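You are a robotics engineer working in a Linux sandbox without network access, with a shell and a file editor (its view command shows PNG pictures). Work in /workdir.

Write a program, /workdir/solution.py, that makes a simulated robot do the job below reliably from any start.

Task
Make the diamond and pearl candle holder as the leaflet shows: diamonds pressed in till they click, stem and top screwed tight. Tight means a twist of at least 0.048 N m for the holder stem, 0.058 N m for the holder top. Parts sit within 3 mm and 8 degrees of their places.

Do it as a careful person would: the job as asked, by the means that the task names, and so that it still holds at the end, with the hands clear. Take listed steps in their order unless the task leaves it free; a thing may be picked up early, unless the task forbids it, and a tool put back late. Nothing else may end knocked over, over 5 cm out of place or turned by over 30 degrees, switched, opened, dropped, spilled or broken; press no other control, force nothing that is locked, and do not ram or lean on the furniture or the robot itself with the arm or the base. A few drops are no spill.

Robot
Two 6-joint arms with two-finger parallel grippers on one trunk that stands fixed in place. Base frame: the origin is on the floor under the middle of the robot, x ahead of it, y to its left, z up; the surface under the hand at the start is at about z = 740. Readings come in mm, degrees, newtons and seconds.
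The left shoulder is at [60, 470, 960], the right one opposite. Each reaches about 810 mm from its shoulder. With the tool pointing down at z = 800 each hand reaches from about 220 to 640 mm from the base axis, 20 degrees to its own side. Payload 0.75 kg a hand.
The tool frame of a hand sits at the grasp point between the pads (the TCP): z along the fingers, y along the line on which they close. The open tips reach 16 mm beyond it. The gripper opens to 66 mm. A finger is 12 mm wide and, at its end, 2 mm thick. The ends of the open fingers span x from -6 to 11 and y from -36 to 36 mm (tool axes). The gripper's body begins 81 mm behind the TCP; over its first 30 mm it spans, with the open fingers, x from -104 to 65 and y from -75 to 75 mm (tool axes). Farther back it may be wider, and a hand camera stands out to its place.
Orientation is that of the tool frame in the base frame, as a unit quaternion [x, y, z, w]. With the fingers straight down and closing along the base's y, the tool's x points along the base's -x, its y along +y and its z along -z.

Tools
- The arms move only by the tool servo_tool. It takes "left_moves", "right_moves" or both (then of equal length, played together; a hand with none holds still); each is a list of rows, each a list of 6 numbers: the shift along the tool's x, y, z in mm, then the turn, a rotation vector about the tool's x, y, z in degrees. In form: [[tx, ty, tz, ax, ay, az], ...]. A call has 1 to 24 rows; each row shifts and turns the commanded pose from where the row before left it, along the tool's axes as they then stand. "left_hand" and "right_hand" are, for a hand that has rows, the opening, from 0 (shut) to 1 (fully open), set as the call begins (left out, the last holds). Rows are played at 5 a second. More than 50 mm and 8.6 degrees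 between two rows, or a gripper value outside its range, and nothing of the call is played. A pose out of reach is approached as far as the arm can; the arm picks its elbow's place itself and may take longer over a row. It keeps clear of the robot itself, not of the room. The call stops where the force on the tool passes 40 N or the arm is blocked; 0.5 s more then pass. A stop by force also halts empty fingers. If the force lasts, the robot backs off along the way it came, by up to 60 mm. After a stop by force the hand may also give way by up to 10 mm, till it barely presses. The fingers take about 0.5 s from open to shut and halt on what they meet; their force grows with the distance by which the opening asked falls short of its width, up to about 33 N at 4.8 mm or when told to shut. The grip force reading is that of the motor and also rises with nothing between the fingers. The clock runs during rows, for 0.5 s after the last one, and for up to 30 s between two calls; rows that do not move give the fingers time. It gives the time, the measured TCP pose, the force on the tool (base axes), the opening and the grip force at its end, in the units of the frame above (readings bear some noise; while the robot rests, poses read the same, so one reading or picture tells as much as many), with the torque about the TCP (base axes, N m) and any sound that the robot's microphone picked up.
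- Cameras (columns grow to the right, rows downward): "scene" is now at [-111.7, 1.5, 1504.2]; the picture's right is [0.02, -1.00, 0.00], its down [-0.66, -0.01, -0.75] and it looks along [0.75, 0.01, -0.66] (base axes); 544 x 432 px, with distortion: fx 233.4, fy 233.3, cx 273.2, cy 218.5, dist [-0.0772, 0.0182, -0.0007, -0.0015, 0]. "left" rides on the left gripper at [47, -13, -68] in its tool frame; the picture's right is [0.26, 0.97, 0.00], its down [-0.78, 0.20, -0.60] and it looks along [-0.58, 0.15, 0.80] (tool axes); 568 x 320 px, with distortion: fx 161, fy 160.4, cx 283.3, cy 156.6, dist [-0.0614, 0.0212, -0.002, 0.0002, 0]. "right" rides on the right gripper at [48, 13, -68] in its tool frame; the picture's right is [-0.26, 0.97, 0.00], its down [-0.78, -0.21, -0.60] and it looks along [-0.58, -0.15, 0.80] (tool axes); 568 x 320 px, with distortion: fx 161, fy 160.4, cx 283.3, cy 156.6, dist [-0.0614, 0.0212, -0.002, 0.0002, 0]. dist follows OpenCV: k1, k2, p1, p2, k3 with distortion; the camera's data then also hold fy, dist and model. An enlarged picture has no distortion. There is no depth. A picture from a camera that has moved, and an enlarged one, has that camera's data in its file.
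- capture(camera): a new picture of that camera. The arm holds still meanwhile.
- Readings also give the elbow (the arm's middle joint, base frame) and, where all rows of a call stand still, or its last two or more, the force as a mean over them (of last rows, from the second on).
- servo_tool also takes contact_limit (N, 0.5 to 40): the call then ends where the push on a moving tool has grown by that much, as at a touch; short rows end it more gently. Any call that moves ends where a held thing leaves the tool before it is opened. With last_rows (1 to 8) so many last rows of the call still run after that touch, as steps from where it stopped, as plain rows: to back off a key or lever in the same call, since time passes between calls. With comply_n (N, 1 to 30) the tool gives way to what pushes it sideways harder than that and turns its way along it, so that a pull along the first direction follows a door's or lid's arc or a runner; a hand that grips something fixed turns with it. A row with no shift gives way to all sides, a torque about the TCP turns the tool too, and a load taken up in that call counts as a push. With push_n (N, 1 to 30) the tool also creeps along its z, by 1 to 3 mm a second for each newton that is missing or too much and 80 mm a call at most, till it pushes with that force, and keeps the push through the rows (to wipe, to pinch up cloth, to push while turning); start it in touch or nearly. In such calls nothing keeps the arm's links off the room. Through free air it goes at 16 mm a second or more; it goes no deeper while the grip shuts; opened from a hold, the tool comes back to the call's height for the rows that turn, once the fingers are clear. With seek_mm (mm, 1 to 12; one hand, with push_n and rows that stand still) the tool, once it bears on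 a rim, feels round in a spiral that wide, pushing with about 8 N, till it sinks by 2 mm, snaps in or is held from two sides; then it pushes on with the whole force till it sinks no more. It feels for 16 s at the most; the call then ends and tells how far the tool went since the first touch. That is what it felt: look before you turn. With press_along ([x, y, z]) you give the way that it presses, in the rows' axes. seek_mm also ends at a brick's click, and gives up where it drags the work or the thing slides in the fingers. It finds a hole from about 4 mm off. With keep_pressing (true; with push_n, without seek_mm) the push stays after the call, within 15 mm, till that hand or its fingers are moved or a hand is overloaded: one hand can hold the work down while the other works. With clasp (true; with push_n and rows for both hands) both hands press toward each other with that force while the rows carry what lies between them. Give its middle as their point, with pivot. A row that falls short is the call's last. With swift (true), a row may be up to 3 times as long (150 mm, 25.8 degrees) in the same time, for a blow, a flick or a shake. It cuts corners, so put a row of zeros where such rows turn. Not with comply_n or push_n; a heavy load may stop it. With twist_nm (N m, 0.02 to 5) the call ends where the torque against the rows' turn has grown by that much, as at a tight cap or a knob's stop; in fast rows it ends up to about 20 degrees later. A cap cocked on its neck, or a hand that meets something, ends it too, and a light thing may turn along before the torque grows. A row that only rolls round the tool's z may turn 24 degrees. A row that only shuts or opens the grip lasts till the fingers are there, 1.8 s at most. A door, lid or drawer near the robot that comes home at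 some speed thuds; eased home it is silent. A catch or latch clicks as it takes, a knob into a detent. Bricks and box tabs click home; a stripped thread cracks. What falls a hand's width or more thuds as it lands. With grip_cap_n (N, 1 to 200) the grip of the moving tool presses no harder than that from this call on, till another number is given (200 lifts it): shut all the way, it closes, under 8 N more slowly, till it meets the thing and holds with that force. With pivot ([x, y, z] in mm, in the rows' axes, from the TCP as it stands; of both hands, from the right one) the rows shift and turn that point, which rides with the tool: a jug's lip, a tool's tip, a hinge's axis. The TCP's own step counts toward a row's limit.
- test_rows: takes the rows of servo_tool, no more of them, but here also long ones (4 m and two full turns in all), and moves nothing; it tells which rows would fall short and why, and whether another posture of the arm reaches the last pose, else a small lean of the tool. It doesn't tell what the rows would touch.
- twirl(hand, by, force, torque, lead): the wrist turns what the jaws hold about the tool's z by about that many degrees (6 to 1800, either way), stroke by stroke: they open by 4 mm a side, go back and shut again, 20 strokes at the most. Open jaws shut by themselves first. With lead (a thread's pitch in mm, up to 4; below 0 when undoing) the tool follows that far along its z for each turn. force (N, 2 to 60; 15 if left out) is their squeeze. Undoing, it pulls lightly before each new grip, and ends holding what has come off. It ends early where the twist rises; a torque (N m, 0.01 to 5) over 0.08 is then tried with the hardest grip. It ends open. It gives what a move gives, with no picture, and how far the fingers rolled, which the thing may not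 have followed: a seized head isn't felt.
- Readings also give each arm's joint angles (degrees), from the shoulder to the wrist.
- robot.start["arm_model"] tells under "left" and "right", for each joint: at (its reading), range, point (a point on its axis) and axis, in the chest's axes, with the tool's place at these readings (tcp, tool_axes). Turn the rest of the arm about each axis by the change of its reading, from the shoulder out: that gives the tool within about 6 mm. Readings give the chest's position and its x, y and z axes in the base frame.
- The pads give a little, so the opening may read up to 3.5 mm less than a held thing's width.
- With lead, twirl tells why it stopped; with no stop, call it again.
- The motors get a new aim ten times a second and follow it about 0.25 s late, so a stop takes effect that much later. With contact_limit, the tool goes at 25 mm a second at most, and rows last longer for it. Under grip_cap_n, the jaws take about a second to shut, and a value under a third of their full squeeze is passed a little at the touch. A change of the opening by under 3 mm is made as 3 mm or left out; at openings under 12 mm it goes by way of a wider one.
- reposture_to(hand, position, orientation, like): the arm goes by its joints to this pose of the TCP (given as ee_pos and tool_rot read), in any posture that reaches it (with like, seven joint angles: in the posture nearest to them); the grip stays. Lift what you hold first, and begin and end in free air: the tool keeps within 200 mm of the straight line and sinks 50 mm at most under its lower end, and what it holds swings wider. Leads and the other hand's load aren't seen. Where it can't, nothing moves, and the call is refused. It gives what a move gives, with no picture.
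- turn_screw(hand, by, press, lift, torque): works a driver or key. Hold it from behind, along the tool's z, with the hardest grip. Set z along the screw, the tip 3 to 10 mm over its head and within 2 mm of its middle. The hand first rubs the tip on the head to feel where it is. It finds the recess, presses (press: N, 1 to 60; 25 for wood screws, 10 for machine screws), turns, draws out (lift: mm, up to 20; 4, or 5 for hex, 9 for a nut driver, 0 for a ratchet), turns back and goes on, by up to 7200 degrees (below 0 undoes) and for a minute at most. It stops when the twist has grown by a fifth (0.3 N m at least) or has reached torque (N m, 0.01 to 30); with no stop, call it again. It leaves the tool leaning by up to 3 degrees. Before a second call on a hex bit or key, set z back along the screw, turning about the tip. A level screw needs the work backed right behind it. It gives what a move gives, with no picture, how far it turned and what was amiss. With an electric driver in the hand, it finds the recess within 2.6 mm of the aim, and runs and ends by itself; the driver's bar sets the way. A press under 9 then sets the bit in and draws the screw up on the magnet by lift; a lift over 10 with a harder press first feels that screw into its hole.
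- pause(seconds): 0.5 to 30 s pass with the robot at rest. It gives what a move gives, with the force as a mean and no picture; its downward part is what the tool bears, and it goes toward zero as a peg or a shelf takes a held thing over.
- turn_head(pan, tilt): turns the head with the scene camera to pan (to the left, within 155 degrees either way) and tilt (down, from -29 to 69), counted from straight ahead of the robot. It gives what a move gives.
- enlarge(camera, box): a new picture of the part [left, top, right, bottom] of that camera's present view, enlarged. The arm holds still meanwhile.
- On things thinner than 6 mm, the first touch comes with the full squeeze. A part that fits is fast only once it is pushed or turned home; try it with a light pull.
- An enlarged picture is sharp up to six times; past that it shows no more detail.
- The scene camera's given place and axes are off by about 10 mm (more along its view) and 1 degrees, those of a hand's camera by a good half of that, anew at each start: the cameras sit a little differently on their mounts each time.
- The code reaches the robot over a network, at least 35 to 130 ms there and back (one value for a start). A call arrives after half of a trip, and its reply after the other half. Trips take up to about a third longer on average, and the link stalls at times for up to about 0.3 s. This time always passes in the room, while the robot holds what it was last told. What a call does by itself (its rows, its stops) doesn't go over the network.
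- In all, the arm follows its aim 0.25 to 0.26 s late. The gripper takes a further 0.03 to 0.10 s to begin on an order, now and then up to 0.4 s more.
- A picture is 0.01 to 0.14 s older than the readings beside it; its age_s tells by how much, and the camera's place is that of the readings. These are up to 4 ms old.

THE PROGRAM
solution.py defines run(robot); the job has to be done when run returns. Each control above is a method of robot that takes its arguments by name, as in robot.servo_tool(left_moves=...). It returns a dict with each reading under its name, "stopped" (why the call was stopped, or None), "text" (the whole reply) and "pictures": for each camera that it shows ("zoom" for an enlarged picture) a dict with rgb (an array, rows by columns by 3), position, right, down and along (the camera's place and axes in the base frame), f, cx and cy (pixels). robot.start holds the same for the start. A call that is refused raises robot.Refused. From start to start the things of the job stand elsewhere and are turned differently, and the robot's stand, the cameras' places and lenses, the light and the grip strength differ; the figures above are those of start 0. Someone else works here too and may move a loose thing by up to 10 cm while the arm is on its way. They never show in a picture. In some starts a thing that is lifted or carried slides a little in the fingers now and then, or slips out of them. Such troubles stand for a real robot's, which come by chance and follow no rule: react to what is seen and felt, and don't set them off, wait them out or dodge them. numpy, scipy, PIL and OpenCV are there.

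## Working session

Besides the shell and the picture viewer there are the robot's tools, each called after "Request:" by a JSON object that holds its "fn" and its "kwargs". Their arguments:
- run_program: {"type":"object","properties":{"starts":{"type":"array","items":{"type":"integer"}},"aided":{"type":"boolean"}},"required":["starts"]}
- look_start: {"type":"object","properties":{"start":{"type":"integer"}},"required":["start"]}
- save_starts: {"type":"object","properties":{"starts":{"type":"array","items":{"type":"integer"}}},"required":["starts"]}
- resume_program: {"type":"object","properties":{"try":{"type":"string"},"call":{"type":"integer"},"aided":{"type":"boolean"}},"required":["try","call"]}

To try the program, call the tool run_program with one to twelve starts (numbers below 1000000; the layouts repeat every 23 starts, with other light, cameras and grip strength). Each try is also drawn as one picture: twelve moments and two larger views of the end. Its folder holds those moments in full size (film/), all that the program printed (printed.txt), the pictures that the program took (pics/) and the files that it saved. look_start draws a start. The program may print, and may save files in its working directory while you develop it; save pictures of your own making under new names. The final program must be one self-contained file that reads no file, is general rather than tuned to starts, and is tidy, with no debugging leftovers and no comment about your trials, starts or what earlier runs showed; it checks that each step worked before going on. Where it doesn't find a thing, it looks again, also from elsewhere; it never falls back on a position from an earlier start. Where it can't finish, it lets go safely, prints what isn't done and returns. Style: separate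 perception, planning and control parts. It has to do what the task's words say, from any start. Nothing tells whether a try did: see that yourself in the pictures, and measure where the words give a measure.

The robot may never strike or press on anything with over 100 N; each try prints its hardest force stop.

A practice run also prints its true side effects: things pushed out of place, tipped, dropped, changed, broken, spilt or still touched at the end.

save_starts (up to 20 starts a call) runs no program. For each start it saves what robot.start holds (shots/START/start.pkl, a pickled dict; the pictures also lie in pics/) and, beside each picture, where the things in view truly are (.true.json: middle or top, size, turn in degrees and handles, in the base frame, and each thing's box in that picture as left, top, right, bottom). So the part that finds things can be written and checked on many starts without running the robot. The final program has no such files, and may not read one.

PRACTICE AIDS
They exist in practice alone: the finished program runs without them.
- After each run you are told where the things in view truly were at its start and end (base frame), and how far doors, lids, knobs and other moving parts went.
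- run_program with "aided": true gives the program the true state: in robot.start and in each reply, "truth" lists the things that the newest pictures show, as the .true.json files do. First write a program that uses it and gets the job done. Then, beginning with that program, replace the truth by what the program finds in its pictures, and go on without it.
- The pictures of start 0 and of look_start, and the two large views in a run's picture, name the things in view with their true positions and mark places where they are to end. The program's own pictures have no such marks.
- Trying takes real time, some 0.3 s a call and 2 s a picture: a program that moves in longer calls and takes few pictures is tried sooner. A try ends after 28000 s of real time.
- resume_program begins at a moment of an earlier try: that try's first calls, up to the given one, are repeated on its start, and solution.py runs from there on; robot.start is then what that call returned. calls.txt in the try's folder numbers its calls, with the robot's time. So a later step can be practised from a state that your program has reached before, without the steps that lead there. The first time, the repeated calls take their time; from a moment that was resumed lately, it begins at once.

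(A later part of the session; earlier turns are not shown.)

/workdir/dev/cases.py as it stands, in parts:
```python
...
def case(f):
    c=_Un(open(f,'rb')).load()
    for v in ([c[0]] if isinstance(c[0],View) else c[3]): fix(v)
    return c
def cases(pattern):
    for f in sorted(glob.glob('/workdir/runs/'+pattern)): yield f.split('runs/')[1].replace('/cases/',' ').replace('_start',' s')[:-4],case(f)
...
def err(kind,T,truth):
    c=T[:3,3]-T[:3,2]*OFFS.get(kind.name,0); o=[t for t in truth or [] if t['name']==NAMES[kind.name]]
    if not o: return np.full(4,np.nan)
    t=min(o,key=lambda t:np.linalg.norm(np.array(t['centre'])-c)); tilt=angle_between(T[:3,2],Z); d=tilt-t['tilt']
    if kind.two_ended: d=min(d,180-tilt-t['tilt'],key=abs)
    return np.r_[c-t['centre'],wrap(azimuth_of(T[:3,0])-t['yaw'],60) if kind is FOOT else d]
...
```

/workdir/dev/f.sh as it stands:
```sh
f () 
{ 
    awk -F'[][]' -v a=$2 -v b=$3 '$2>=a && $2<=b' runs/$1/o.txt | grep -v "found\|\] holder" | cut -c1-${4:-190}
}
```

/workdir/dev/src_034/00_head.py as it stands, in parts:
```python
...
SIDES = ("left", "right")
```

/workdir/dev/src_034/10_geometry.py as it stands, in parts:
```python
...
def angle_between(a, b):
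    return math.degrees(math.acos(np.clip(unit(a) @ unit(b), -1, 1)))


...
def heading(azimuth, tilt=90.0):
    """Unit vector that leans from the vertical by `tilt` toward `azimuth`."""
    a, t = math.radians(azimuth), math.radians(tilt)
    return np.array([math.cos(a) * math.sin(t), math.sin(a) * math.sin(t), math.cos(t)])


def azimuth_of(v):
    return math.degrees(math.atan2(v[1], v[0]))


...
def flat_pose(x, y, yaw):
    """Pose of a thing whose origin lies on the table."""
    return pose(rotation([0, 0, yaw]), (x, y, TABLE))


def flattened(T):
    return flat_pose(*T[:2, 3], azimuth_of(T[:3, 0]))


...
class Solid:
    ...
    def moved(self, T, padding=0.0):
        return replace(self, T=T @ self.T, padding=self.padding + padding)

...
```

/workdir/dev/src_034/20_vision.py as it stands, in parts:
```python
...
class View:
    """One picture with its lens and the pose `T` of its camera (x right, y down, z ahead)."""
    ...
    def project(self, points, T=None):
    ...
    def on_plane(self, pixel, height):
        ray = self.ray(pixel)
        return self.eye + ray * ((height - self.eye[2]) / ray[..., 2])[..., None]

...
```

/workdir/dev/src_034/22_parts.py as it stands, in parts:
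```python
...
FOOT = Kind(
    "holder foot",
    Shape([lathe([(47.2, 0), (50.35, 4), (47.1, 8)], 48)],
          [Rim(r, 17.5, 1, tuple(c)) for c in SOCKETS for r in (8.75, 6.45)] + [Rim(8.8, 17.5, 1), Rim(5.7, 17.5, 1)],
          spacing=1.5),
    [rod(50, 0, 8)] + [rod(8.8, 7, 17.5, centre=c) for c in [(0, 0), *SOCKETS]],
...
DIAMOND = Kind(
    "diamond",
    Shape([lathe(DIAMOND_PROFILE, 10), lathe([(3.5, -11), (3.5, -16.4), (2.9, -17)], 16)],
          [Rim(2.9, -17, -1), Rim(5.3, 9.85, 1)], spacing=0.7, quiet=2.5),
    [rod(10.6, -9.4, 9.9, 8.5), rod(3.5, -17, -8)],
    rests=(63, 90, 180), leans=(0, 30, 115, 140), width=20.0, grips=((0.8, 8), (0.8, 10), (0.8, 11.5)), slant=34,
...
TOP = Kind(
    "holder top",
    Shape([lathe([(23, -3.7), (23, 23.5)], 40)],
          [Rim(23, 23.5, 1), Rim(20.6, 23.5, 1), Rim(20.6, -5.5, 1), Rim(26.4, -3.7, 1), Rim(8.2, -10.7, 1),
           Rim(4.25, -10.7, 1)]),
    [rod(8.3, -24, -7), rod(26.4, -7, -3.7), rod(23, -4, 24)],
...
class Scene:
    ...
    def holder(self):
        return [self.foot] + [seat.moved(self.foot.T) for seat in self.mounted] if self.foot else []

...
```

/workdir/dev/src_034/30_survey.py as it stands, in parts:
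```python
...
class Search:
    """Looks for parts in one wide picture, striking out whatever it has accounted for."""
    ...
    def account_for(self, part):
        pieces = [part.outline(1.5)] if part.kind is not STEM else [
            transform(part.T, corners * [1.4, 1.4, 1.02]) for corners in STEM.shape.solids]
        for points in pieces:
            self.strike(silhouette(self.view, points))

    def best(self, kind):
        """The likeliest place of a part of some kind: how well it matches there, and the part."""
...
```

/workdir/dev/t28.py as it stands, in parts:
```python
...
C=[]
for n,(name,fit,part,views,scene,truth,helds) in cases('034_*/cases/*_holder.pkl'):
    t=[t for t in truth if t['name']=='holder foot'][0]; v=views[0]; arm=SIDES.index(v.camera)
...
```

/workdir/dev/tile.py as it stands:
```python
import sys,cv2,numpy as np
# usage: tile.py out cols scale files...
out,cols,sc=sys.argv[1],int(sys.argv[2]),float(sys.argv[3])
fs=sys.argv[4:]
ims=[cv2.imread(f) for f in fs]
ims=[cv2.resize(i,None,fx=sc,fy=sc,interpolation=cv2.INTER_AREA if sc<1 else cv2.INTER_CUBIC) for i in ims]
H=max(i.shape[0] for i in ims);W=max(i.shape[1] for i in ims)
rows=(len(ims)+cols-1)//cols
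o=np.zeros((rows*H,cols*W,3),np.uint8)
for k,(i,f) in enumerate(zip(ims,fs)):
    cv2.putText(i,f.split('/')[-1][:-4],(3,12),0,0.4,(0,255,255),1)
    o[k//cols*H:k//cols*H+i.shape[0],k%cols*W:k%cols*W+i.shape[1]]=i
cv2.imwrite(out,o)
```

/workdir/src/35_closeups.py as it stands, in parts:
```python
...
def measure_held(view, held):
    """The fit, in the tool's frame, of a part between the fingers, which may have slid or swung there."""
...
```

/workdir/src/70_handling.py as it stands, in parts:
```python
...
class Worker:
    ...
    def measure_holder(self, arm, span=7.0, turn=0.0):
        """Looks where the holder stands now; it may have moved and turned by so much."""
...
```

```bash
cd /workdir; for r in 035_start0 035_start2 035_start1 034_start0; do echo $r; grep -h "stroke\|extra" runs/$r/o.txt | sed -E 's/stopped in row ([0-9]+).*amoun[t ]*/STOP\1/; s/F \[[^]]*\]//; s/foot \[[^]]*\]/foot/; s/\[[0-9.]+, -?[0-9.]+, ([0-9.]+)\]/\1/g; s/ t0//g' | cut -c1-150; done
```

```text
035_start0
[589]   stroke 310 310 0 [308.9 -34.4 815.4]  Mz 0.02 gap 6.8  foot yaw 44 stem 797.0 yaw -149
[602]   stroke 310 619 0 [307.8 -33.1 813.7]  Mz 0.04 gap 6.8  foot yaw 43 stem 796.0 yaw -95
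[614]   stroke 309 928 0 [307.4 -32.5 814.9]  Mz 0.05 gap 6.5  foot yaw 43 stem 795.0 yaw -43
[626]   stroke 168 1097 1 [311.3 -38.9 809.1]  Mz -0.11 gap 6.5 STOP24foot yaw 43 stem 794.0 yaw 168
[637]   stroke 41 1138 2 [312.4 -32.2 811.1]  Mz -0.03 gap 6.5 STOP18foot yaw 43 stem 794.0 yaw 167
[641]   extra [314.1 -33.  810.9]  Mz 0.07 gap 6.5  foot yaw 43 stem 794.0 yaw 167
[805]   stroke 310 310 0 [310.5 -32.2 879.6]  Mz 0.0 gap 44.3  foot yaw 43 stem 794.0 yaw 166 top 857.0 yaw 30
[818]   stroke 310 619 0 [310.5 -34.1 875.4]  Mz 0.05 gap 44.3  foot yaw 43 stem 794.0 yaw 166 top 856.0 yaw 81
[831]   stroke 310 929 0 [310.2 -33.2 875.1]  Mz 0.05 gap 44.3  foot yaw 43 stem 794.0 yaw 166 top 855.0 yaw 131
[843]   stroke 112 1041 1 [309.9 -33.1 873.3]  Mz -0.04 gap 44.3 STOP17foot yaw 43 stem 794.0 yaw 165 top 854.0 yaw 20
[854]   stroke 7 1047 2 [309.9 -33.4 874.8]  Mz -0.05 gap 45.0 STOP4foot yaw 43 stem 794.0 yaw 161 top 854.0 yaw 13
[858]   extra [309.9 -33.6 874.8]  Mz 0.16 gap 45.0  foot yaw 43 stem 794.0 yaw 161 top 854.0 yaw 9
035_start2
[467]   stroke 309 309 0 [341.   -7.9 815. ]  Mz 0.01 gap 6.5  foot yaw 143 stem 797.0 yaw 147
[480]   stroke 309 619 0 [341.4  -8.1 814.8]  Mz 0.08 gap 6.8  foot yaw 143 stem 796.0 yaw -163
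[492]   stroke 309 928 0 [341.1  -8.2 813.6]  Mz 0.05 gap 6.8  foot yaw 143 stem 795.0 yaw -111
[504]   stroke 145 1073 1 [345.9 -12.1 812.1]  Mz -0.12 gap 6.8 STOP21foot yaw 143 stem 794.0 yaw 109
[515]   stroke 16 1089 2 [344.2  -6.8 812.9]  Mz -0.05 gap 6.8 STOP8foot yaw 143 stem 794.0 yaw 108
[519]   extra [345.1  -6.6 812.6]  Mz 0.14 gap 6.8  foot yaw 143 stem 794.0 yaw 104
[757]   stroke 310 310 0 [346.6  -3.4 877.7]  Mz 0.01 gap 44.5  foot yaw 143 stem 794.0 yaw 104 top 857.0 yaw -102
[770]   stroke 310 619 0 [346.3  -3.1 875.9]  Mz 0.02 gap 44.5  foot yaw 143 stem 794.0 yaw 104 top 856.0 yaw -50
[782]   stroke 310 929 0 [346.4  -2.4 874.5]  Mz 0.08 gap 44.5  foot yaw 143 stem 794.0 yaw 104 top 855.0 yaw 2
[794]   stroke 125 1054 1 [345.6  -2.6 869.6]  Mz 0.02 gap 44.5 STOP18foot yaw 145 stem 794.0 yaw 96 top 854.0 yaw -124
[805]   stroke 2 1056 2 [345.8  -3.3 873.2]  Mz -0.09 gap 44.1 STOP3foot yaw 145 stem 794.0 yaw 97 top 854.0 yaw -127
[809]   extra [345.7  -3.4 873.1]  Mz 0.14 gap 44.1  foot yaw 145 stem 794.0 yaw 96 top 854.0 yaw -131
035_start1
[562]   stroke 309 309 0 [326.9   4.1 817.1]  Mz 0.01 gap 6.7  foot yaw 100 stem 797.0 yaw 158
[575]   stroke 309 618 0 [327.5   3.1 816.4]  Mz -0.01 gap 6.5  foot yaw 100 stem 796.0 yaw -150
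[587]   stroke 309 927 0 [326.7   3.8 816.7]  Mz 0.05 gap 6.5  foot yaw 100 stem 795.0 yaw -99
[600]   stroke 309 1236 0 [327.    3.7 809.9]  Mz 0.07 gap 6.7  foot yaw 100 stem 794.0 yaw 111
[616]   stroke 43 1279 1 [332.3   4.5 814. ]  Mz -0.09 gap 6.5 STOP7foot yaw 100 stem 794.0 yaw 111
[632]   stroke 309 1588 0 [327.    3.9 806. ]  Mz 0.08 gap 6.5  foot yaw 99 stem 794.0 yaw 105
[644]   stroke 33 1621 1 [331.3   6.5 813. ]  Mz -0.11 gap 6.5 STOP6foot yaw 99 stem 794.0 yaw 105
[660]   stroke 309 1930 0 [325.5   5.4 805.8]  Mz 0.14 gap 6.5  foot yaw 99 stem 794.0 yaw 105
[671]   stroke 25 1955 1 [330.3   6.  813.2]  Mz -0.12 gap 6.7 STOP5foot yaw 99 stem 794.0 yaw 105
[687]   stroke 309 2264 0 [326.4   5.4 806. ]  Mz 0.01 gap 6.5  foot yaw 97 stem 794.0 yaw 105
034_start0
[617]   stroke 309 309 0 [311.1 -24.2 819.6]  Mz 0.06 gap 6.5  foot yaw 45 stem 797.0 yaw -139
[629]   stroke 309 618 0 [310.2 -24.  816.6]  Mz 0.05 gap 6.8  foot yaw 45 stem 796.0 yaw -88
[642]   stroke 309 928 0 [311.2 -24.5 814.9]  Mz 0.04 gap 6.8  foot yaw 45 stem 795.0 yaw -37
[654]   stroke 148 1076 1 [314.2 -27.3 816.1]  Mz -0.1 gap 6.8 STOP21foot yaw 45 stem 794.0 yaw -178
[665]   stroke 4 1080 2 [313.7 -23.6 813.7]  Mz -0.1 gap 6.8 STOP3foot yaw 45 stem 794.0 yaw -178
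[669]   extra [314.9 -23.  813.4]  Mz 0.13 gap 6.8  foot yaw 45 stem 794.0 yaw 178
```

```bash
cd /workdir; . dev/f.sh; f 035_start1 465 546 200; cat dev/jlog.py; python3 dev/jlog.py 035_start1 left 483 500
```

```text
[465] === STEP 7 holder stem t 758 cpu 113 wall 647
[481] inspect holder stem sup 0.85 n 615 at [580.4  75.1 792.7] tilt 0 moved [-0.9  1.2  0.8] 1 deg err [ 5.4  5.1 -0.3] truetilt 0
[481] grasp plan_grasp left 34.6 [25. 25. -7. -0. 30. 21.]
[483]   confirm sup 0.88 n 234 at [580.6  75.4 793.1] tilt 0 moved [0.3 0.3 0.4] 0 deg err [5.6 5.4 0.1] truetilt 0
[485]   reach reaching for the holder stem [-0.66  0.69 -0.37] None
[486]   shut 6.7
[489]   held sup 0.83 n 102 at [320.8 170.9 820.5] tilt 1 moved [ 0.8 -0.2 -1.5] 1 deg err [4.8 2.9 2.5] truetilt 0
[491]   holder sup 0.70 n 350 at [331.3  -2.1 740.5] tilt 0 moved [-0.8  1.   0.5] 0 deg err [6.3 1.9 0.5] truetilt 0 yawerr 1
[492]   over miss [ 0.3  0.2 -1. ] F [-0.5, 2.4, 1.8] gap 6.7 
[493]   in miss [ 1.4  0.3 -1.9] F [-1.5, 1.6, 9.4] gap 6.7 
[499]   over miss [0.4 0.3 0.5] F [-0.5, -1.8, 3.3] gap 6.7 
[500]   in miss [ 3.4 -1.7  1.9] F [-1.7, 4.0, 10.3] gap 6.5 
[508]   over miss [-2.3 -1.3 -0.2] F [0.8, -1.1, 5.6] gap 6.7 
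[509]   in miss [ 0.2 -2.6  2.1] F [-4.4, 7.2, 10.4] gap 6.7 
[517]   over miss [ 1.2 -1.8  0.9] F [0.7, -1.7, 2.9] gap 6.7 
[518]   in miss [ 2.  -2.8  1.9] F [-1.6, 2.7, 9.0] gap 6.7 
[520] TROUBLE the holder stem does not go into its place
[535]   held sup 0.85 n 72 at [326.  157.1 817.2] tilt 3 moved [-1.4 -0.2  0. ] 3 deg err [5.  3.1 2.2] truetilt 3
[537]   holder sup 0.70 n 346 at [330.   2. 741.] tilt 0 moved [-0.7  1.4  1. ] 0 deg err [6. 3. 1.] truetilt 0 yawerr 1
[544]   over miss [-0.9  0.4  0.3] F [-0.2, 0.2, 2.9] gap 6.7 
[545]   in miss [ 0.2 -0.1 -2.6] F [-0.7, 3.3, 8.1] gap 6.7 
[546]   pressed miss [ 0.5 -0.3  1.2] F [-1.0, 2.6, 13.8] gap 6.7 
exec(open('/workdir/dev/lib.py').read())
def joint_log(run,side,model=None):
    L=load_log(run); st=L[0][2]; k=Kinematics((model or st['arm_model'])[side],np.array([0,0,CHEST])); cmd=None; out=[]; last=st
    for i,(n,kw,r) in enumerate(L):
        if isinstance(r,str) or side+'_ee_pos' not in r: continue
        q=np.array(r[side+'_joint angles'])[k.JOINTS]; qf=k.solve(read_pose(r,side),q); q0=k.solve(read_pose(last,side),q)
        if n=='reposture_to' and kw['hand']==side: cmd=pose(Rotation.from_quat(kw['orientation']).as_matrix(),kw['position'])
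        if n=='servo_tool' and side+'_moves' in kw and cmd is not None:
            path=[k.solve(cmd,q)]
            for row in kw[side+'_moves']: cmd=cmd@pose(rotation(row[3:]),row[:3]); path.append(k.solve(cmd,q))
            if r['stopped']: cmd=None
            elif all(p is not None for p in path) and qf is not None and q0 is not None: out.append(dict(i=i,path=np.array(path),q=qf,q0=q0,F=r[side+'_force'],t=r['time']-last['time'],loads=k.loads(qf),gap=r[side+'_finger_gap']))
        last=r
    return out
if __name__=='__main__':
    a,b=int(sys.argv[3]),int(sys.argv[4])
    for d in joint_log(sys.argv[1],sys.argv[2]):
        if a<=d['i']<=b:
            e=d['path'][-1]-d['q']+Arm.SAG*d['loads']
            print(d['i'],'rows %2d'%(len(d['path'])-1),'t%4.1f'%d['t'],'moved',(d['q']-d['q0'])[:5],'cmd moved',(d['path'][-1]-d['path'][0])[:5],'trail',e[:5],'F',d['F'])
484 rows  6 t 1.8 moved [-0.09  1.88  2.76 -0.9  -4.92] cmd moved [-0.32  2.1   2.23 -0.53 -4.35] trail [-0.14  1.39 -0.54 -0.    0.87] F [2.1, -1.9, 2.6]
485 rows  3 t 1.2 moved [ 0.01  0.96 -0.25  0.04  0.06] cmd moved [ 0.01  0.68 -0.4  -0.02 -0.5 ] trail [-0.13  1.12 -0.7  -0.07  0.3 ] F [-7.3, 5.6, 1.5]
486 rows  5 t 1.7 moved [-0.03  0.18 -0.32  0.11  0.23] cmd moved [0. 0. 0. 0. 0.] trail [-0.1   0.94 -0.38 -0.18  0.07] F [-11.6, 9.4, 1.4]
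487 rows  8 t 2.2 moved [-0.02 -2.77 -2.13  0.24  4.98] cmd moved [ 0.01 -4.7  -2.43  0.94  5.34] trail [-0.08 -1.   -0.68  0.53  0.44] F [2.2, -2.0, -5.1]
488 rows  9 t 2.5 moved [ 22.65 -33.3   63.01 -23.84  -4.89] cmd moved [ 22.72 -32.6   64.17 -24.54  -5.51] trail [-0.01 -0.81  0.35 -0.08 -0.41] F [4.4, -8.2, -3.5]
490 rows  9 t 2.6 moved [  5.09  16.07 -27.12   7.06  -5.97] cmd moved [  5.19  17.52 -27.3    6.92  -5.63] trail [ 0.09  0.93  0.24 -0.24  0.07] F [0.7, -1.1, 2.7]
492 rows  4 t 1.6 moved [ 0.02  1.15  0.69 -1.13 -1.28] cmd moved [ 0.01  0.91  0.78 -0.78 -1.43] trail [ 0.07  0.68  0.32  0.1  -0.09] F [-0.5, 2.4, 1.8]
493 rows  3 t 1.2 moved [-0.05  0.4   0.06 -0.45 -0.37] cmd moved [ 0.02  0.77  0.29 -0.62 -0.99] trail [ 0.14  1.05  0.54 -0.07 -0.72] F [-1.5, 1.6, 9.4]
494 rows  3 t 1.1 moved [ 0.07 -0.7  -0.1   0.68  1.24] cmd moved [-0.01 -2.78 -1.19  0.79  2.02] trail [ 0.06 -1.03 -0.54  0.04  0.06] F [1.3, -2.7, -4.3]
495 rows  2 t 1.0 moved [-0.09 -0.26  0.27  0.05 -0.99] cmd moved [-0.39 -0.    1.3   0.02 -1.27] trail [-0.24 -0.78  0.48  0.   -0.22] F [4.4, -10.9, -2.7]
496 rows  2 t 1.0 moved [ 0.03 -0.72  0.06  0.22  0.82] cmd moved [-0.02 -0.64 -0.91  0.61  1.26] trail [-0.29 -0.71 -0.48  0.4   0.22] F [0.7, -2.7, -4.9]
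497 rows  3 t 1.1 moved [-0.15  0.93  0.04 -0.46 -1.23] cmd moved [ 0.01  2.43  0.   -0.87 -1.35] trail [-0.13  0.8  -0.52 -0.02  0.1 ] F [-3.1, 7.9, 2.3]
498 rows  3 t 1.2 moved [ 0.01 -0.78 -0.12  0.32  1.05] cmd moved [-0.   -2.42 -0.01  0.87  1.36] trail [-0.15 -0.85 -0.41  0.53  0.41] F [1.9, -4.7, -5.8]
499 rows  3 t 1.1 moved [ 0.03  0.65  0.37 -0.39 -0.92] cmd moved [ 0.01  2.46  0.88 -0.84 -1.23] trail [-0.16  0.96  0.09  0.07  0.09] F [-0.5, -1.8, 3.3]
500 rows  3 t 1.2 moved [-0.06  0.34 -0.14 -0.9  -0.53] cmd moved [-0.02  0.75  0.06 -0.5  -1.01] trail [-0.12  1.37  0.29  0.48 -0.38] F [-1.7, 4.0, 10.3]
```

```bash
cd /workdir; ls runs/035_start*/fits | grep -c held; for r in 0 1 2; do grep -A40 "STEP 7" runs/035_start$r/o.txt | grep "held\|inspect\|confirm\|holder sup\| in miss" | head -5 | cut -c1-170; done; python3 dev/tile.py /tmp/o.png 2 1 runs/035_start1/fits/0489_held.jpg runs/035_start1/fits/0491_holder.jpg runs/035_start1/fits/0535_held.jpg runs/035_start0/fits/0903_sits.jpg
```

```text
55
[560] inspect holder stem sup 0.86 n 616 at [585.2 114.7 792.8] tilt 0 moved [-2.  -2.2  0.9] 0 deg err [ 1.2 -3.3 -0.2] truetilt 0
[562]   confirm sup 0.83 n 206 at [585.5 114.7 793.2] tilt 1 moved [ 0.3 -0.   0.3] 0 deg err [ 1.5 -3.3  0.2] truetilt 0
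[568]   held sup 0.85 n 115 at [341.5 103.8 821.3] tilt 1 moved [1.  0.3 1.3] 1 deg err [ 1.5 -3.2 -0.7] truetilt 1
[570]   holder sup 0.70 n 368 at [309.7 -35.6 739.2] tilt 0 moved [-1.1 -1.2 -0.8] 0 deg err [ 1.7 -2.6 -0.8] truetilt 0 yawerr 1
[572]   in miss [ 0.1 -0.9 -4. ] F [0.4, -0.6, 3.8] gap 6.8 
[481] inspect holder stem sup 0.85 n 615 at [580.4  75.1 792.7] tilt 0 moved [-0.9  1.2  0.8] 1 deg err [ 5.4  5.1 -0.3] truetilt 0
[483]   confirm sup 0.88 n 234 at [580.6  75.4 793.1] tilt 0 moved [0.3 0.3 0.4] 0 deg err [5.6 5.4 0.1] truetilt 0
[489]   held sup 0.83 n 102 at [320.8 170.9 820.5] tilt 1 moved [ 0.8 -0.2 -1.5] 1 deg err [4.8 2.9 2.5] truetilt 0
[491]   holder sup 0.70 n 350 at [331.3  -2.1 740.5] tilt 0 moved [-0.8  1.   0.5] 0 deg err [6.3 1.9 0.5] truetilt 0 yawerr 1
[493]   in miss [ 1.4  0.3 -1.9] F [-1.5, 1.6, 9.4] gap 6.7 
[435] inspect holder stem sup 0.82 n 615 at [578.1 165.7 792.4] tilt 0 moved [-2.6 -2.1  0.6] 1 deg err [ 3.1 -4.3 -0.6] truetilt 0
[437]   confirm sup 0.74 n 262 at [577.9 166.3 792. ] tilt 1 moved [-0.2  0.6 -0.4] 1 deg err [ 2.9 -3.7 -1. ] truetilt 0
[443]   held sup 0.86 n 149 at [322.  140.8 816.5] tilt 0 moved [-1.6  0.5  3.4] 0 deg err [ 2.  -5.2 -2.5] truetilt 1
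[445]   holder sup 0.63 n 432 at [343.7 -11.4 739.8] tilt 0 moved [-2.3 -4.3 -0.2] 0 deg err [ 1.7 -5.4 -0.2] truetilt 0 yawerr -0
[450]   in miss [ 0.2 -0.3 -4.6] F [0.1, -1.9, 3.0] gap 6.8 
```

View /tmp/o.png

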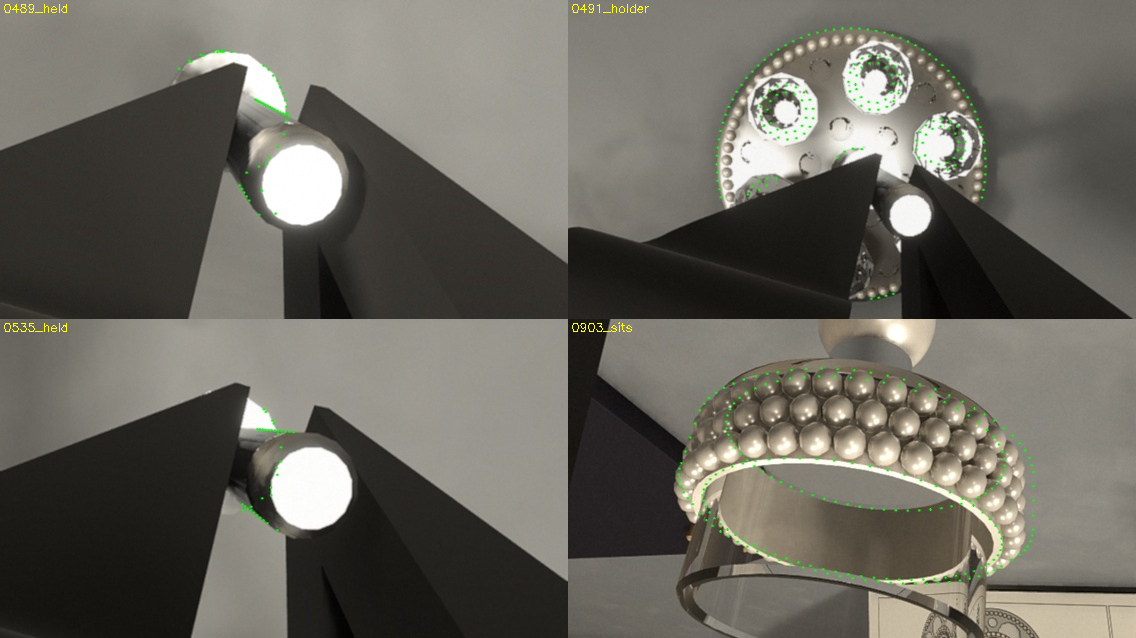

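```bash
cd /workdir; cat > dev/t32.py <<'E'
exec(open('/workdir/dev/cases.py').read())
orig=View.covered
for n,(name,fit,part,views,scene,truth,helds) in cases(sys.argv[1]+'/cases/*_held.pkl'):
    if part.kind is DIAMOND and len(sys.argv)<3: continue
    v=views[0]; out=[]
    for b in (True,False):
        View.covered=lambda s,p,margin=1.0,behind=b: orig(s,p,margin,behind)
        f=measure_held(v,part); out+=['| %.2f n%3d'%(f.support,f.count),err(part.kind,v.hand@f.T,truth).round(1)]
    print(n[2:-5],part.kind.name[:12],'prior',err(part.kind,v.hand@part.T,truth).round(1),*out)
E
python3 dev/t32.py '03[45]_*'
```

```text
4 s0 0594 holder stem prior [ 2.2 -2.4 -0.4 -0.9] | 0.88 n114 [ 1.8 -2.6 -1.3 -0.7] | 0.83 n164 [ 1.7 -2.5 -1.7 -0.8]
5 s0 0568 holder stem prior [ 2.6 -2.3  0.1 -1. ] | 0.85 n115 [ 1.5 -3.2 -0.7 -0.3] | 0.82 n165 [ 1.4 -2.9 -1.9 -0.3]
5 s0 0671 white pearl prior [1.9 0.6 0.3 0.2] | 0.95 n110 [1.8 0.7 0.4 0.6] | 0.94 n144 [1.8 0.7 0.4 0.9]
5 s0 0709 pink pearl prior [ 2.4  1.   0.  -0.7] | 0.84 n114 [ 2.2  1.1 -0.  -0.7] | 0.86 n143 [ 2.3  1.1 -0.  -0.4]
5 s0 0743 white pearl prior [ 2.1  0.3  0.9 68.9] | 0.77 n124 [2.1 0.4 0.9 1.1] | 0.77 n154 [2.2 0.4 0.8 1.1]
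5 s0 0780 holder top prior [ 2.1  0.3 -1.2 -0.5] | 0.45 n577 [ 2.1  0.7 -1.   0.5] | 0.45 n668 [ 2.2  0.8 -0.9  0.5]
5 s0 0888 pearl band prior [ 2.1  0.7 -0.1 -0.8] | 0.54 n368 [2.1 0.5 0.3 0.5] | 0.52 n407 [2.1 0.5 0.3 0.6]
5 s1 0489 holder stem prior [4.8 2.7 0.8 0. ] | 0.83 n102 [4.8 2.9 2.5 0.9] | 0.85 n154 [4.8 2.9 3.2 0.8]
5 s1 0535 holder stem prior [ 4.5  2.   2.8 -2.5] | 0.85 n 72 [5.  3.1 2.2 0.3] | 0.85 n104 [5.1 3.1 2.4 0.3]
5 s2 0443 holder stem prior [ 2.1 -6.   1.2 -0.9] | 0.86 n149 [ 2.  -5.2 -2.5 -0.9] | 0.83 n186 [ 2.  -5.1 -2.2 -0.9]
5 s2 0550 white pearl prior [ 4.9  1.9 -0.6 -0.7] | 0.92 n112 [ 4.5  2.2 -0.7 -0.5] | 0.82 n145 [ 4.5  2.2 -0.8 -0.5]
5 s2 0585 pink pearl prior [ 4.3  0.7 -0.5 -0.7] | 0.90 n116 [ 4.1  1.3 -0.3 -0.5] | 0.91 n149 [ 4.1  1.2 -0.4 -0.5]
5 s2 0621 white pearl prior [ 4.6  1.5 -0.9 -0.8] | 0.87 n110 [ 4.1  1.6 -1.2  0.1] | 0.88 n129 [ 4.1  1.6 -1.2  0.2]
5 s2 0656 holder top prior [ 3.2  1.7 -1.7 -0.7] | 0.67 n590 [ 3.6  2.  -1.9  0.8] | 0.66 n673 [ 3.6  2.  -1.9  0.7]
5 s2 0672 holder top prior [ 3.4  0.8 -1.3 -0.8] | 0.68 n583 [ 3.3  0.8 -1.4 -0.7] | 0.66 n673 [ 3.3  0.8 -1.4 -0.7]
5 s2 0720 holder top prior [ 5.2  1.3 -3.1 -0.8] | 0.49 n574 [ 5.9  1.8 -2.2 -0.1] | 0.52 n683 [ 6.   1.9 -2.3 -0.2]
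5 s2 0838 pearl band prior [ 4.1  1.  -0.9 -0.7] | 0.47 n369 [ 4.   0.9 -0.8 -1. ] | 0.46 n411 [ 4.   0.9 -0.8 -0.9]
5 s2 0875 candle prior [3.9 1.6 1.3 0.1] | 0.72 n280 [4.2 1.9 1.  0.4] | 0.70 n320 [3.9 1.9 0.7 0.3]
```

```bash
cd /workdir; . dev/f.sh; awk '/STEP 6/,0' runs/035_start3/o.txt | grep "diamond\|confirm" | cut -c1-170 | head -24; f 035_start2 640 745 170 | grep -v "shut\|reach"; grep "holder sup" runs/035_start2/o.txt | tail -12 | cut -c1-150
```

```text
[308] === STEP 6 diamond t 520 cpu 63 wall 418
[319]   found diamond 0.12 [607.71 161.88 764.5 ]
[324] inspect diamond sup 0.24 n 406 at [594.8 152.1 751.5] tilt 67 moved [-12.9  -9.8 -13. ] 75 deg err [-34.6 -15.9  -2.9] truetilt 180
[329] inspect diamond sup 0.47 n 182 at [612.8 172.2 761.9] tilt 103 moved [18.  20.1 10.4] 170 deg err [-9.7  4.2  9.7] truetilt 180
[332]   confirm sup 0.26 n 179 at [615.1 169.4 761.5] tilt 102 moved [ 2.3 -2.8 -0.4] 3 deg err [-7.4  1.6  9.3] truetilt 180
[332] TROUBLE the diamond is no longer where it was
[345]   found diamond 0.12 [607.65 161.79 764.49]
[351] inspect diamond sup 0.13 n 353 at [592.6 178.6 758.9] tilt 60 moved [-15.1  16.8  -5.6] 68 deg err [-36.5  10.    4.1] truetilt 180
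[351] TROUBLE no diamond is to be had
[362]   found diamond 0.11 [487.08 113.58 750.65]
[367] inspect diamond sup 0.39 n 349 at [504.8 113.9 760.5] tilt 100 moved [17.7  0.3  9.8] 60 deg err [-118.1  -55.8    8.1] truetilt 180
[371] inspect diamond sup 0.31 n 391 at [508.3 111.9 755.8] tilt 121 moved [ 3.5 -2.  -4.7] 21 deg err [-115.1  -57.7    4.7] truetilt 180
[371] TROUBLE no diamond is to be had
[382]   found diamond 0.09 [591.33 113.52 750.59]
[382] TROUBLE no diamond is to be had
[391]   found diamond 0.13 [ 466.62 -264.09  762.91]
[396] inspect diamond sup 0.16 n 274 at [ 452.1 -279.3  761.7] tilt 91 moved [-14.5 -15.2  -1.2] 126 deg err [ 115.7 -250.9   -1.2] truetilt 0
[396] TROUBLE no diamond is to be had
[407]   found diamond 0.12 [607.73 161.81 764.5 ]
[413] inspect diamond sup 0.27 n 406 at [611.6 180.1 773.8] tilt 98 moved [ 3.8 18.3  9.3] 90 deg err [-10.9  12.1  21.3] truetilt 180
[418] inspect diamond sup 0.22 n 409 at [611.5 170.9 775. ] tilt 33 moved [-0.1 -9.2  1.3] 127 deg err [-16.3   2.1  19. ] truetilt 180
[418] TROUBLE no diamond is to be had
[429]   found diamond 0.12 [607.65 161.94 764.5 ]
[435] inspect diamond sup 0.24 n 396 at [593.7 154.4 753.6] tilt 67 moved [-13.9  -7.6 -10.9] 75 deg err [-35.6 -13.6  -0.8] truetilt 180
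[647] inspect holder top sup 0.75 n 1404 at [ 596.  -194.6  775.3] tilt 0 moved [-0.3  2.3 -0.5] 1 deg err [ 3.   0.4 -0.7] truetilt 0
[647] grasp plan_grasp right 24.0 [15. 15. -0.  0. 20. 59.]
[650]   confirm sup 0.70 n 656 at [ 595.9 -194.5  775.2] tilt 1 moved [-0.1  0.2 -0.1] 1 deg err [ 2.9  0.5 -0.8] truetilt 0
[656]   held sup 0.67 n 590 at [ 339.6 -141.   807.1] tilt 2 moved [ 0.4 -0.2  0.3] 2 deg err [ 3.6  2.  -1.9] truetilt 1
[658]   holder sup 0.31 n 627 at [345.7  -4.  738.8] tilt 0 moved [-0.7  2.7 -1.2] 0 deg err [ 3.7  1.  -1.2] truetilt 0 yawerr 0
[658] TROUBLE the holder is no longer where it was
[672]   held sup 0.68 n 583 at [ 324.3 -123.2  805.6] tilt 0 moved [-0. -0.  0.] 0 deg err [ 3.3  0.8 -1.4] truetilt 1
[674]   holder sup 0.29 n 620 at [346.1  -4.2 737.7] tilt 0 moved [-0.3  2.5 -2.3] 0 deg err [ 4.1  0.8 -2.3] truetilt 0 yawerr 1
[674] TROUBLE the holder is no longer where it was
[695] inspect holder top sup 0.18 n 1276 at [ 348.8 -221.4  776.7] tilt 44 moved [ -9.8 -18.9  12.8] 43 deg err [-4.2 27.6 13.7] truetilt 43
[695] TROUBLE no holder top is to be had
[711] inspect holder top sup 0.65 n 1404 at [ 356.3 -247.9  763.1] tilt 44 moved [ 3.6  2.7 -0.6] 12 deg err [3.3 1.1 0.1] truetilt 43
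[711] grasp plan_grasp right 21.1 [30. 14.  7.  0. 20. 59.]
[714]   confirm sup 0.58 n 702 at [ 356.8 -248.   762.4] tilt 44 moved [ 0.5 -0.1 -0.7] 1 deg err [ 3.8  1.  -0.6] truetilt 43
[720]   held sup 0.49 n 574 at [312.9  99.8 808.8] tilt 1 moved [-1.  -0.5 -0.6] 1 deg err [ 5.9  1.8 -2.2] truetilt 1
[722]   holder sup 0.43 n 719 at [346.5  -3.9 738.1] tilt 0 moved [ 0.   2.8 -1.9] 0 deg err [ 4.5  1.1 -1.9] truetilt 0 yawerr 0
[725]   over miss [0.4 0.2 0.9] F [1.1, 1.9, 3.0] gap 45.2 
[726]   in miss [ 0.3  0.2 -4.5] F [-0.2, 0.9, 5.9] gap 45.2 
[727]   pressed miss [0.4 0.4 0.4] F [3.8, 6.4, 12.5] gap 45.2 
[733]   holder sup 0.34 n 1536 at [344.6  -3.2 741.1] tilt 0 moved [-1.9  0.7  3. ] 0 deg err [2.6 1.8 1.1] truetilt 0 yawerr 1
[733] TROUBLE the holder is no longer where it was
[733]   holder sup 0.34 n 1536 at [344.6  -3.2 741.1] tilt 0 moved [-1.9  0.7  3. ] 0 deg err [2.6 1.8 1.1] truetilt 0 yawerr 1
[746]   holder sup 0.40 n 1541 at [345.5  -5.2 741.3] tilt 0 moved [1.7 1.  1.3] 0 deg err [ 3.5 -0.2  1.3] truetilt 0 yawerr 0
[750]   holder sup 0.42 n 1391 at [345.9  -2.8 741.8] tilt 0 moved [0.4 2.3 0.5] 0 deg err [3.9 2.2 1.8] truetilt 0 yawerr -0
[763]   holder sup 0.42 n 1365 at [345.9  -2.5 740.5] tilt 0 moved [-0.6  0.9 -1.3] 0 deg err [3.9 2.5 0.5] truetilt 0 yawerr -1
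[776]   holder sup 0.41 n 1360 at [345.9  -2.5 739.8] tilt 0 moved [-0.3  0.5 -0.7] 0 deg err [ 3.9  2.5 -0.2] truetilt 0 yawerr -1
[788]   holder sup 0.41 n 1355 at [345.8  -2.7 738.5] tilt 0 moved [-0.4 -0.1 -1.3] 0 deg err [ 3.8  2.3 -1.5] truetilt 0 yawerr -1
[799]   holder sup 0.42 n 1360 at [344.9  -3.4 738.2] tilt 0 moved [-0.6 -0.6 -0.4] 0 deg err [ 3.9  1.6 -1.8] truetilt 0 yawerr -2
[815]   holder sup 0.49 n 1546 at [345.5  -4.3 739.7] tilt 0 moved [-0.2 -1.   1.5] 0 deg err [ 4.5  0.7 -0.3] truetilt 0 yawerr -1
[840]   holder sup 0.47 n 864 at [345.3  -4.2 737.8] tilt 0 moved [-1.3  2.8 -2.2] 0 deg err [ 4.3  0.8 -2.2] truetilt 0 yawerr -0
[851]   holder sup 0.46 n 1588 at [344.9  -4.2 739.2] tilt 0 moved [-0.4 -0.   1.4] 0 deg err [ 3.9  0.8 -0.8] truetilt 0 yawerr -1
[877]   holder sup 0.45 n 885 at [345.1  -4.3 739. ] tilt 0 moved [-1.8  2.7 -1. ] 0 deg err [ 4.1  0.7 -1. ] truetilt 0 yawerr -1
[888]   holder sup 0.50 n 1566 at [345.6  -4.2 739.6] tilt 0 moved [0.4 0.1 0.6] 0 deg err [ 4.6  0.8 -0.4] truetilt 0 yawerr -1
```

```bash
cd /workdir; python3 - <<'E'
import cv2,numpy as np
m=cv2.imread('runs/035_start3/fits/0317_map.jpg') if 0 else None
import glob
f=sorted(glob.glob('runs/035_start3/fits/03*_map.jpg'))[0]; m=cv2.imread(f)
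# crop around (626,168)
r=int((800-626)*1.25); c=int((590-168)*1.25)
cv2.imwrite('/tmp/m.jpg',cv2.resize(m[r-100:r+160,c-230:c+231],(568,320)))
E
python3 dev/tile.py /tmp/o.png 2 1 /tmp/m.jpg runs/035_start2/fits/0658_holder.jpg runs/035_start2/fits/0733_holder.jpg runs/035_start2/fits/0788_holder.jpg; python3 dev/tile.py /tmp/o2.png 1 1 runs/035_start3/fits/0324_inspect.jpg runs/035_start3/fits/0329_inspect.jpg
```

```text
(no output)
```

View /tmp/o.png

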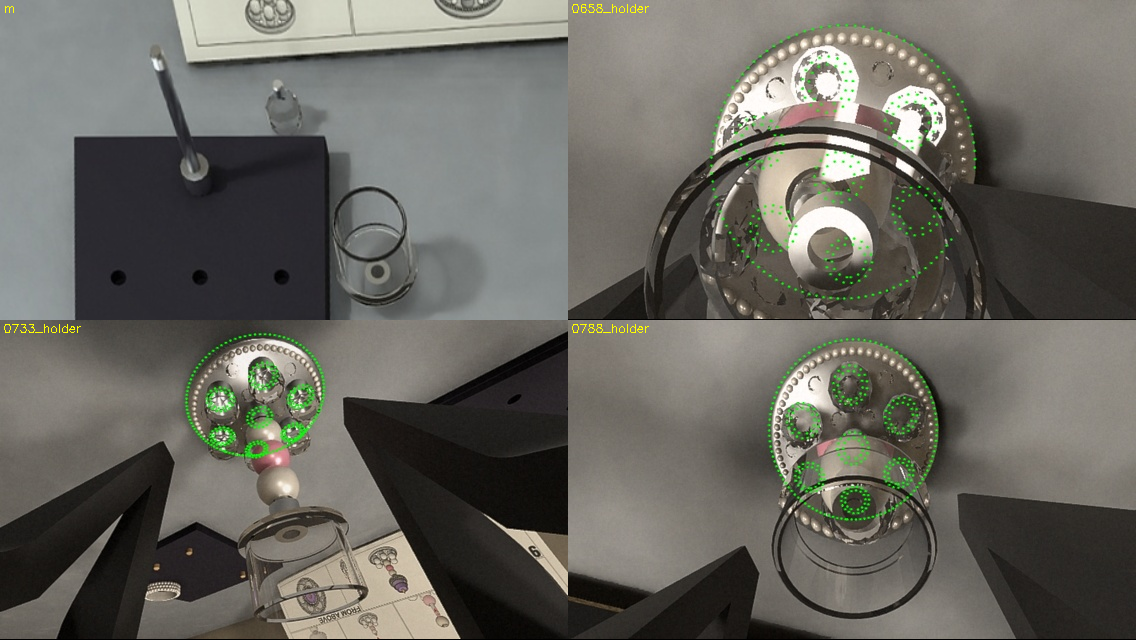

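View /tmp/o2.png

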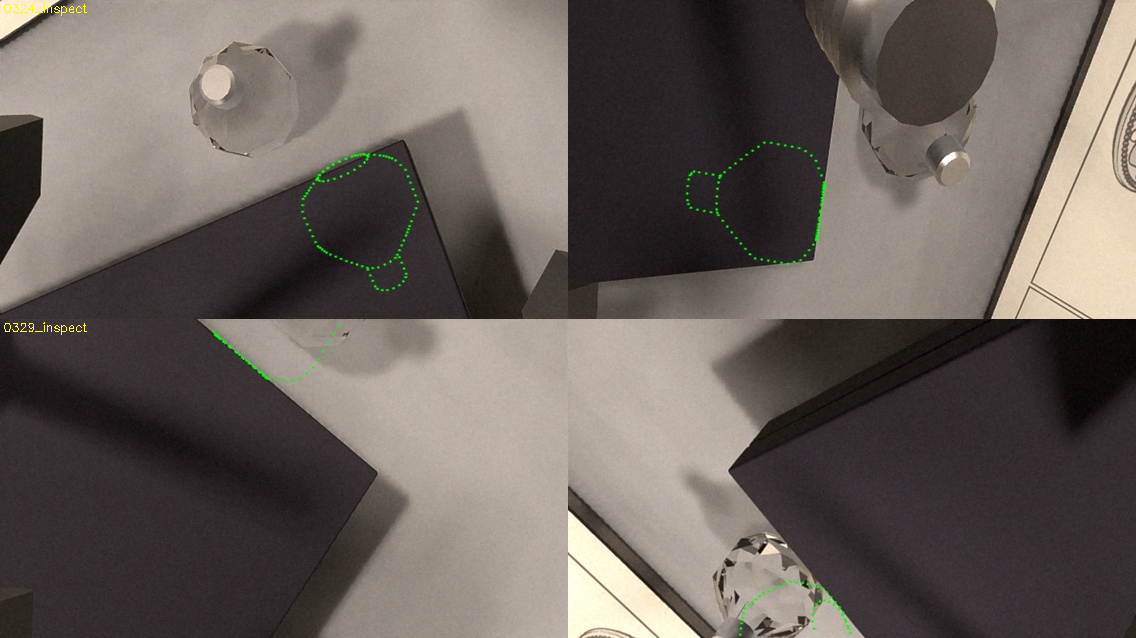

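```bash
cd /workdir; cat > dev/t33.py <<'E'
exec(open('/workdir/dev/cases.py').read())
rng=np.random.default_rng(0); R=[]
for n,(name,fit,part,views,scene,truth,helds) in cases(sys.argv[1]+'/cases/*_holder.pkl'):
    v=views[0]; h=helds[SIDES.index(v.camera)]; o=[h.moved(v.hand)] if h else []; m=scene.mounted
    if len(m)<7: continue
    if not any(p.kind is TOP for p in o+m) and rng.random()<.6: continue
    T=flattened(fit.T); out=[]
    Qs=[flat_pose(*(T[:2,3]+heading(rng.uniform(0,360))[:2]*rng.uniform(12,45)),azimuth_of(T[:3,0])+rng.uniform(-30,30)) for _ in range(4)]
    for c in (True,False):
        TOP.clear=c
        f=measure_holder(v,T,m,o); g=max(measure_holder(v,Q,m,o).support for Q in Qs)
        out+=['| %.2f n%4d false %.2f'%(f.support,f.count,g),err(FOOT,f.T,truth).round(1)]
    print(n[4:-7],len(m),h.kind.name[-5:] if h else '-----',*out)
E
python3 dev/t33.py '035_*[02]'
```

```text
s0 0579 7 ----- | 0.56 n 887 false 0.26 [ 1.1 -2.6 -1.1  0.4] | 0.56 n 887 false 0.26 [ 1.1 -2.6 -1.1  0.4]
s0 0595 7 ----- | 0.58 n 759 false 0.18 [ 1.  -1.7 -0.4  0.2] | 0.58 n 759 false 0.18 [ 1.  -1.7 -0.4  0.2]
s0 0608 7 ----- | 0.57 n 761 false 0.28 [ 1.  -1.9 -0.2  0.2] | 0.57 n 761 false 0.28 [ 1.  -1.9 -0.2  0.2]
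s0 0711 8 pearl | 0.56 n 749 false 0.21 [ 1.9  1.2 -0.2  0.4] | 0.56 n 749 false 0.21 [ 1.9  1.2 -0.2  0.4]
s0 0782 10 r top | 0.40 n 732 false 0.15 [ 1.6  0.9 -1.   0.6] | 0.58 n 443 false 0.13 [ 1.6  0.9 -0.8  0.7]
s0 0795 11 ----- | 0.39 n1532 false 0.23 [ 1.9  0.9 -0.2 -0.4] | 0.39 n1532 false 0.23 [ 1.9  0.9 -0.2 -0.4]
s0 0798 11 ----- | 0.34 n1390 false 0.17 [ 1.3  0.3 -0.5 -0.7] | 0.41 n1052 false 0.19 [ 1.3  0.2 -0.4 -0.4]
s0 0811 11 ----- | 0.41 n1389 false 0.18 [ 2.3  1.2  2.4 -0.4] | 0.51 n1068 false 0.18 [ 2.3  1.2  2.4 -0.4]
s0 0824 11 ----- | 0.43 n1387 false 0.19 [ 2.1  1.1  1.3 -0.5] | 0.52 n1065 false 0.21 [ 2.1  1.1  1.3 -0.5]
s0 0837 11 ----- | 0.43 n1390 false 0.17 [ 1.9  0.4  0.2 -0.5] | 0.52 n1070 false 0.14 [ 1.9  0.4  0.2 -0.5]
s0 0848 11 ----- | 0.43 n1387 false 0.13 [ 1.8  0.7 -0.4 -0.4] | 0.52 n1069 false 0.14 [ 1.8  0.7 -0.4 -0.5]
s0 0864 11 ----- | 0.46 n1535 false 0.29 [ 2.   0.4 -0.2  0.1] | 0.46 n1535 false 0.29 [ 2.   0.4 -0.2  0.1]
s0 0890 11  band | 0.48 n 970 false 0.16 [ 1.8  0.4 -0.8  0.3] | 0.56 n 737 false 0.18 [ 1.8  0.4 -0.8  0.2]
s0 0902 12 ----- | 0.50 n1587 false 0.20 [ 1.6 -0.1  0.   0.5] | 0.54 n1282 false 0.18 [ 1.7 -0.2  0.   0.4]
s2 0473 7 ----- | 0.51 n 766 false 0.24 [ 1.7 -3.9 -1.8 -0.8] | 0.51 n 766 false 0.24 [ 1.7 -3.9 -1.8 -0.8]
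s2 0498 7 ----- | 0.53 n 764 false 0.16 [ 1.7 -4.4 -1.9 -0.8] | 0.53 n 764 false 0.16 [ 1.7 -4.4 -1.9 -0.8]
s2 0562 8 ----- | 0.56 n 870 false 0.17 [ 4.2  1.2 -1.1  0.1] | 0.56 n 870 false 0.17 [ 4.2  1.2 -1.1  0.1]
s2 0623 9 pearl | 0.62 n 325 false 0.22 [ 4.   1.  -0.2  0.2] | 0.62 n 325 false 0.22 [ 4.   1.  -0.2  0.2]
s2 0632 10 ----- | 0.51 n 930 false 0.16 [ 4.2  0.7 -1.2  0.3] | 0.51 n 930 false 0.16 [ 4.2  0.7 -1.2  0.3]Traceback (most recent call last):
  File "/workdir/dev/t33.py", line 11, in <module>
    f=measure_holder(v,T,m,o); g=max(measure_holder(v,Q,m,o).support for Q in Qs)
                                 ~~~^^^^^^^^^^^^^^^^^^^^^^^^^^^^^^^^^^^^^^^^^^^^^
  File "/workdir/dev/t33.py", line 11, in <genexpr>
    f=measure_holder(v,T,m,o); g=max(measure_holder(v,Q,m,o).support for Q in Qs)
                                     ~~~~~~~~~~~~~~^^^^^^^^^
  File "<string>", line 1377, in measure_holder
  File "<string>", line 690, in match_shape
ZeroDivisionError: float division by zero
```

```bash
cd /workdir; cat > /tmp/t.py <<'E'
exec(open('/workdir/dev/cases.py').read())
f=sorted(glob.glob('/workdir/runs/035_start3/cases/03*_map.pkl'))[0]
v,scene,truth=case(f)
for s,T in scene.stands.items(): print(s.name,T[:3,3],azimuth_of(T[:3,0]),s.half)
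S=Search(v,scene)
for p in scene.holder(): S.account_for(p)
S.best(DIAMOND)
for k,found in S.matches.items():
    for share,p,_ in found:
        if share>.08: print(round(share,2),p.position,round(angle_between(p.axis,Z)))
print(v.eye, v.on_plane(v.project(np.array([626,168,750.])),765))
E
python3 /tmp/t.py
```

```text
pearl stand [ 535.76 -204.29  740.  ] 95.46084405975905 (99.6, 99.6, 6.0)
diamond stand [519.4  219.26 740.  ] -179.8287546691453 (84.65, 79.65, 7.5)
0.4 [ 477.53 -352.72  757.14] 4
0.32 [ 479.43 -353.32  756.53] 30
0.22 [507.76 101.83 756.99] 3
0.22 [531.64 122.43 750.62] 90
0.15 [569.67 216.73 765.58] 89
0.15 [580.47 221.08 765.99] 113
0.1 [580.47 220.61 764.49] 2
0.42 [ 477.52 -352.72  757.13] 4
0.34 [ 483.61 -356.23  750.91] 58
0.42 [ 587.93 -206.43  761.6 ] 3
0.31 [ 580.31 -205.88  768.61] 33
0.45 [ 492.24 -122.74  761.6 ] 7
0.35 [ 486.77 -122.81  768.67] 31
0.08 [631.83 167.97 750.59] 93
0.12 [607.71 161.88 764.5 ] 9
[-108.98   -8.44 1500.31] [611.31 164.47 765.  ]
```

```bash
cd /workdir; for r in 0 1 2 3; do awk '/STEP 7/{exit} {print}' runs/035_start$r/o.txt | grep "  in miss" | sed -E 's/.*miss (\[[^]]*\]) F (\[[^]]*\]).*/\1\2/' | tr '\n' ' '; echo; done; grep -h "grasp plan" runs/035_*/o.txt | wc -l; grep -c "putting the" runs/035_*/o.txt
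```

```text
[-0.2  0.4 -5.9][-3.2, 9.7, 3.4] [ 0.4 -0.4 -6.6][-6.0, -7.4, 4.0] [ 0.  -0.1 -7. ][-0.5, 0.7, 3.8] [ 0.5 -0.2 -6.5][-0.5, -1.6, 2.2] [ 0.2  0.2 -6.1][-0.5, 2.5, 4.4] [-0.5 -0.3 -6.8][-2.7, 10.6, 3.1] [ 1.8 -2.1  0.4][-7.5, 17.1, 13.0] [-0.8 -1.2 -2.6][-3.4, 3.8, 9.9] [ 0.7 -0.4 -6.3][-1.0, 1.9, 5.5] 
[ 0.8  0.6 -2.5][-7.3, -10.1, 7.5] [-0.   0.6 -5.5][1.2, 2.3, 3.2] [ 0.2 -0.3 -4.7][1.3, -1.6, 2.7] [ 0.1  0.2 -6.6][0.5, 0.5, 3.9] [ 0.4 -1.2 -2. ][-4.6, 10.8, 9.2] [-0.1 -1.2 -4.9][1.6, -1.9, 3.3] [-0.6  1.1 -5.3][-1.7, -3.7, 3.3] [ 0.5 -0.7 -2.4][-5.4, 11.5, 9.0] [ 1.4 -0.2 -5.9][0.8, -0.8, 3.8] 
[ 0.2  0.2 -6.9][1.0, -0.1, 3.2] [-0.3  0.2 -7.1][-1.6, 2.0, 4.3] [ 0.3 -0.9 -2.7][-5.8, 8.6, 8.2] [ 1.8  0.3 -6.3][-0.1, 1.0, 2.2] [ 0.2  0.6 -6.6][-3.7, 8.6, 2.8] [-0.  -0.2 -6.5][-4.4, 9.5, 4.6] [ 0.2  0.1 -6.2][-5.5, 6.5, 4.9] 
[ 0.4 -0.9 -4.6][-2.8, 3.4, 4.0] [ 0.5  0.6 -6.6][-4.8, 9.1, 1.5] [ 0.4 -0.1 -6.2][0.1, -1.7, 2.6] [ 0.2  0.  -6.6][1.3, 0.4, 3.2] [ 1.7 -0.2 -5.6][-4.6, 5.4, 3.5] 
55
runs/035_start0/o.txt:6
runs/035_start1/o.txt:5
runs/035_start2/o.txt:4
runs/035_start3/o.txt:0
```

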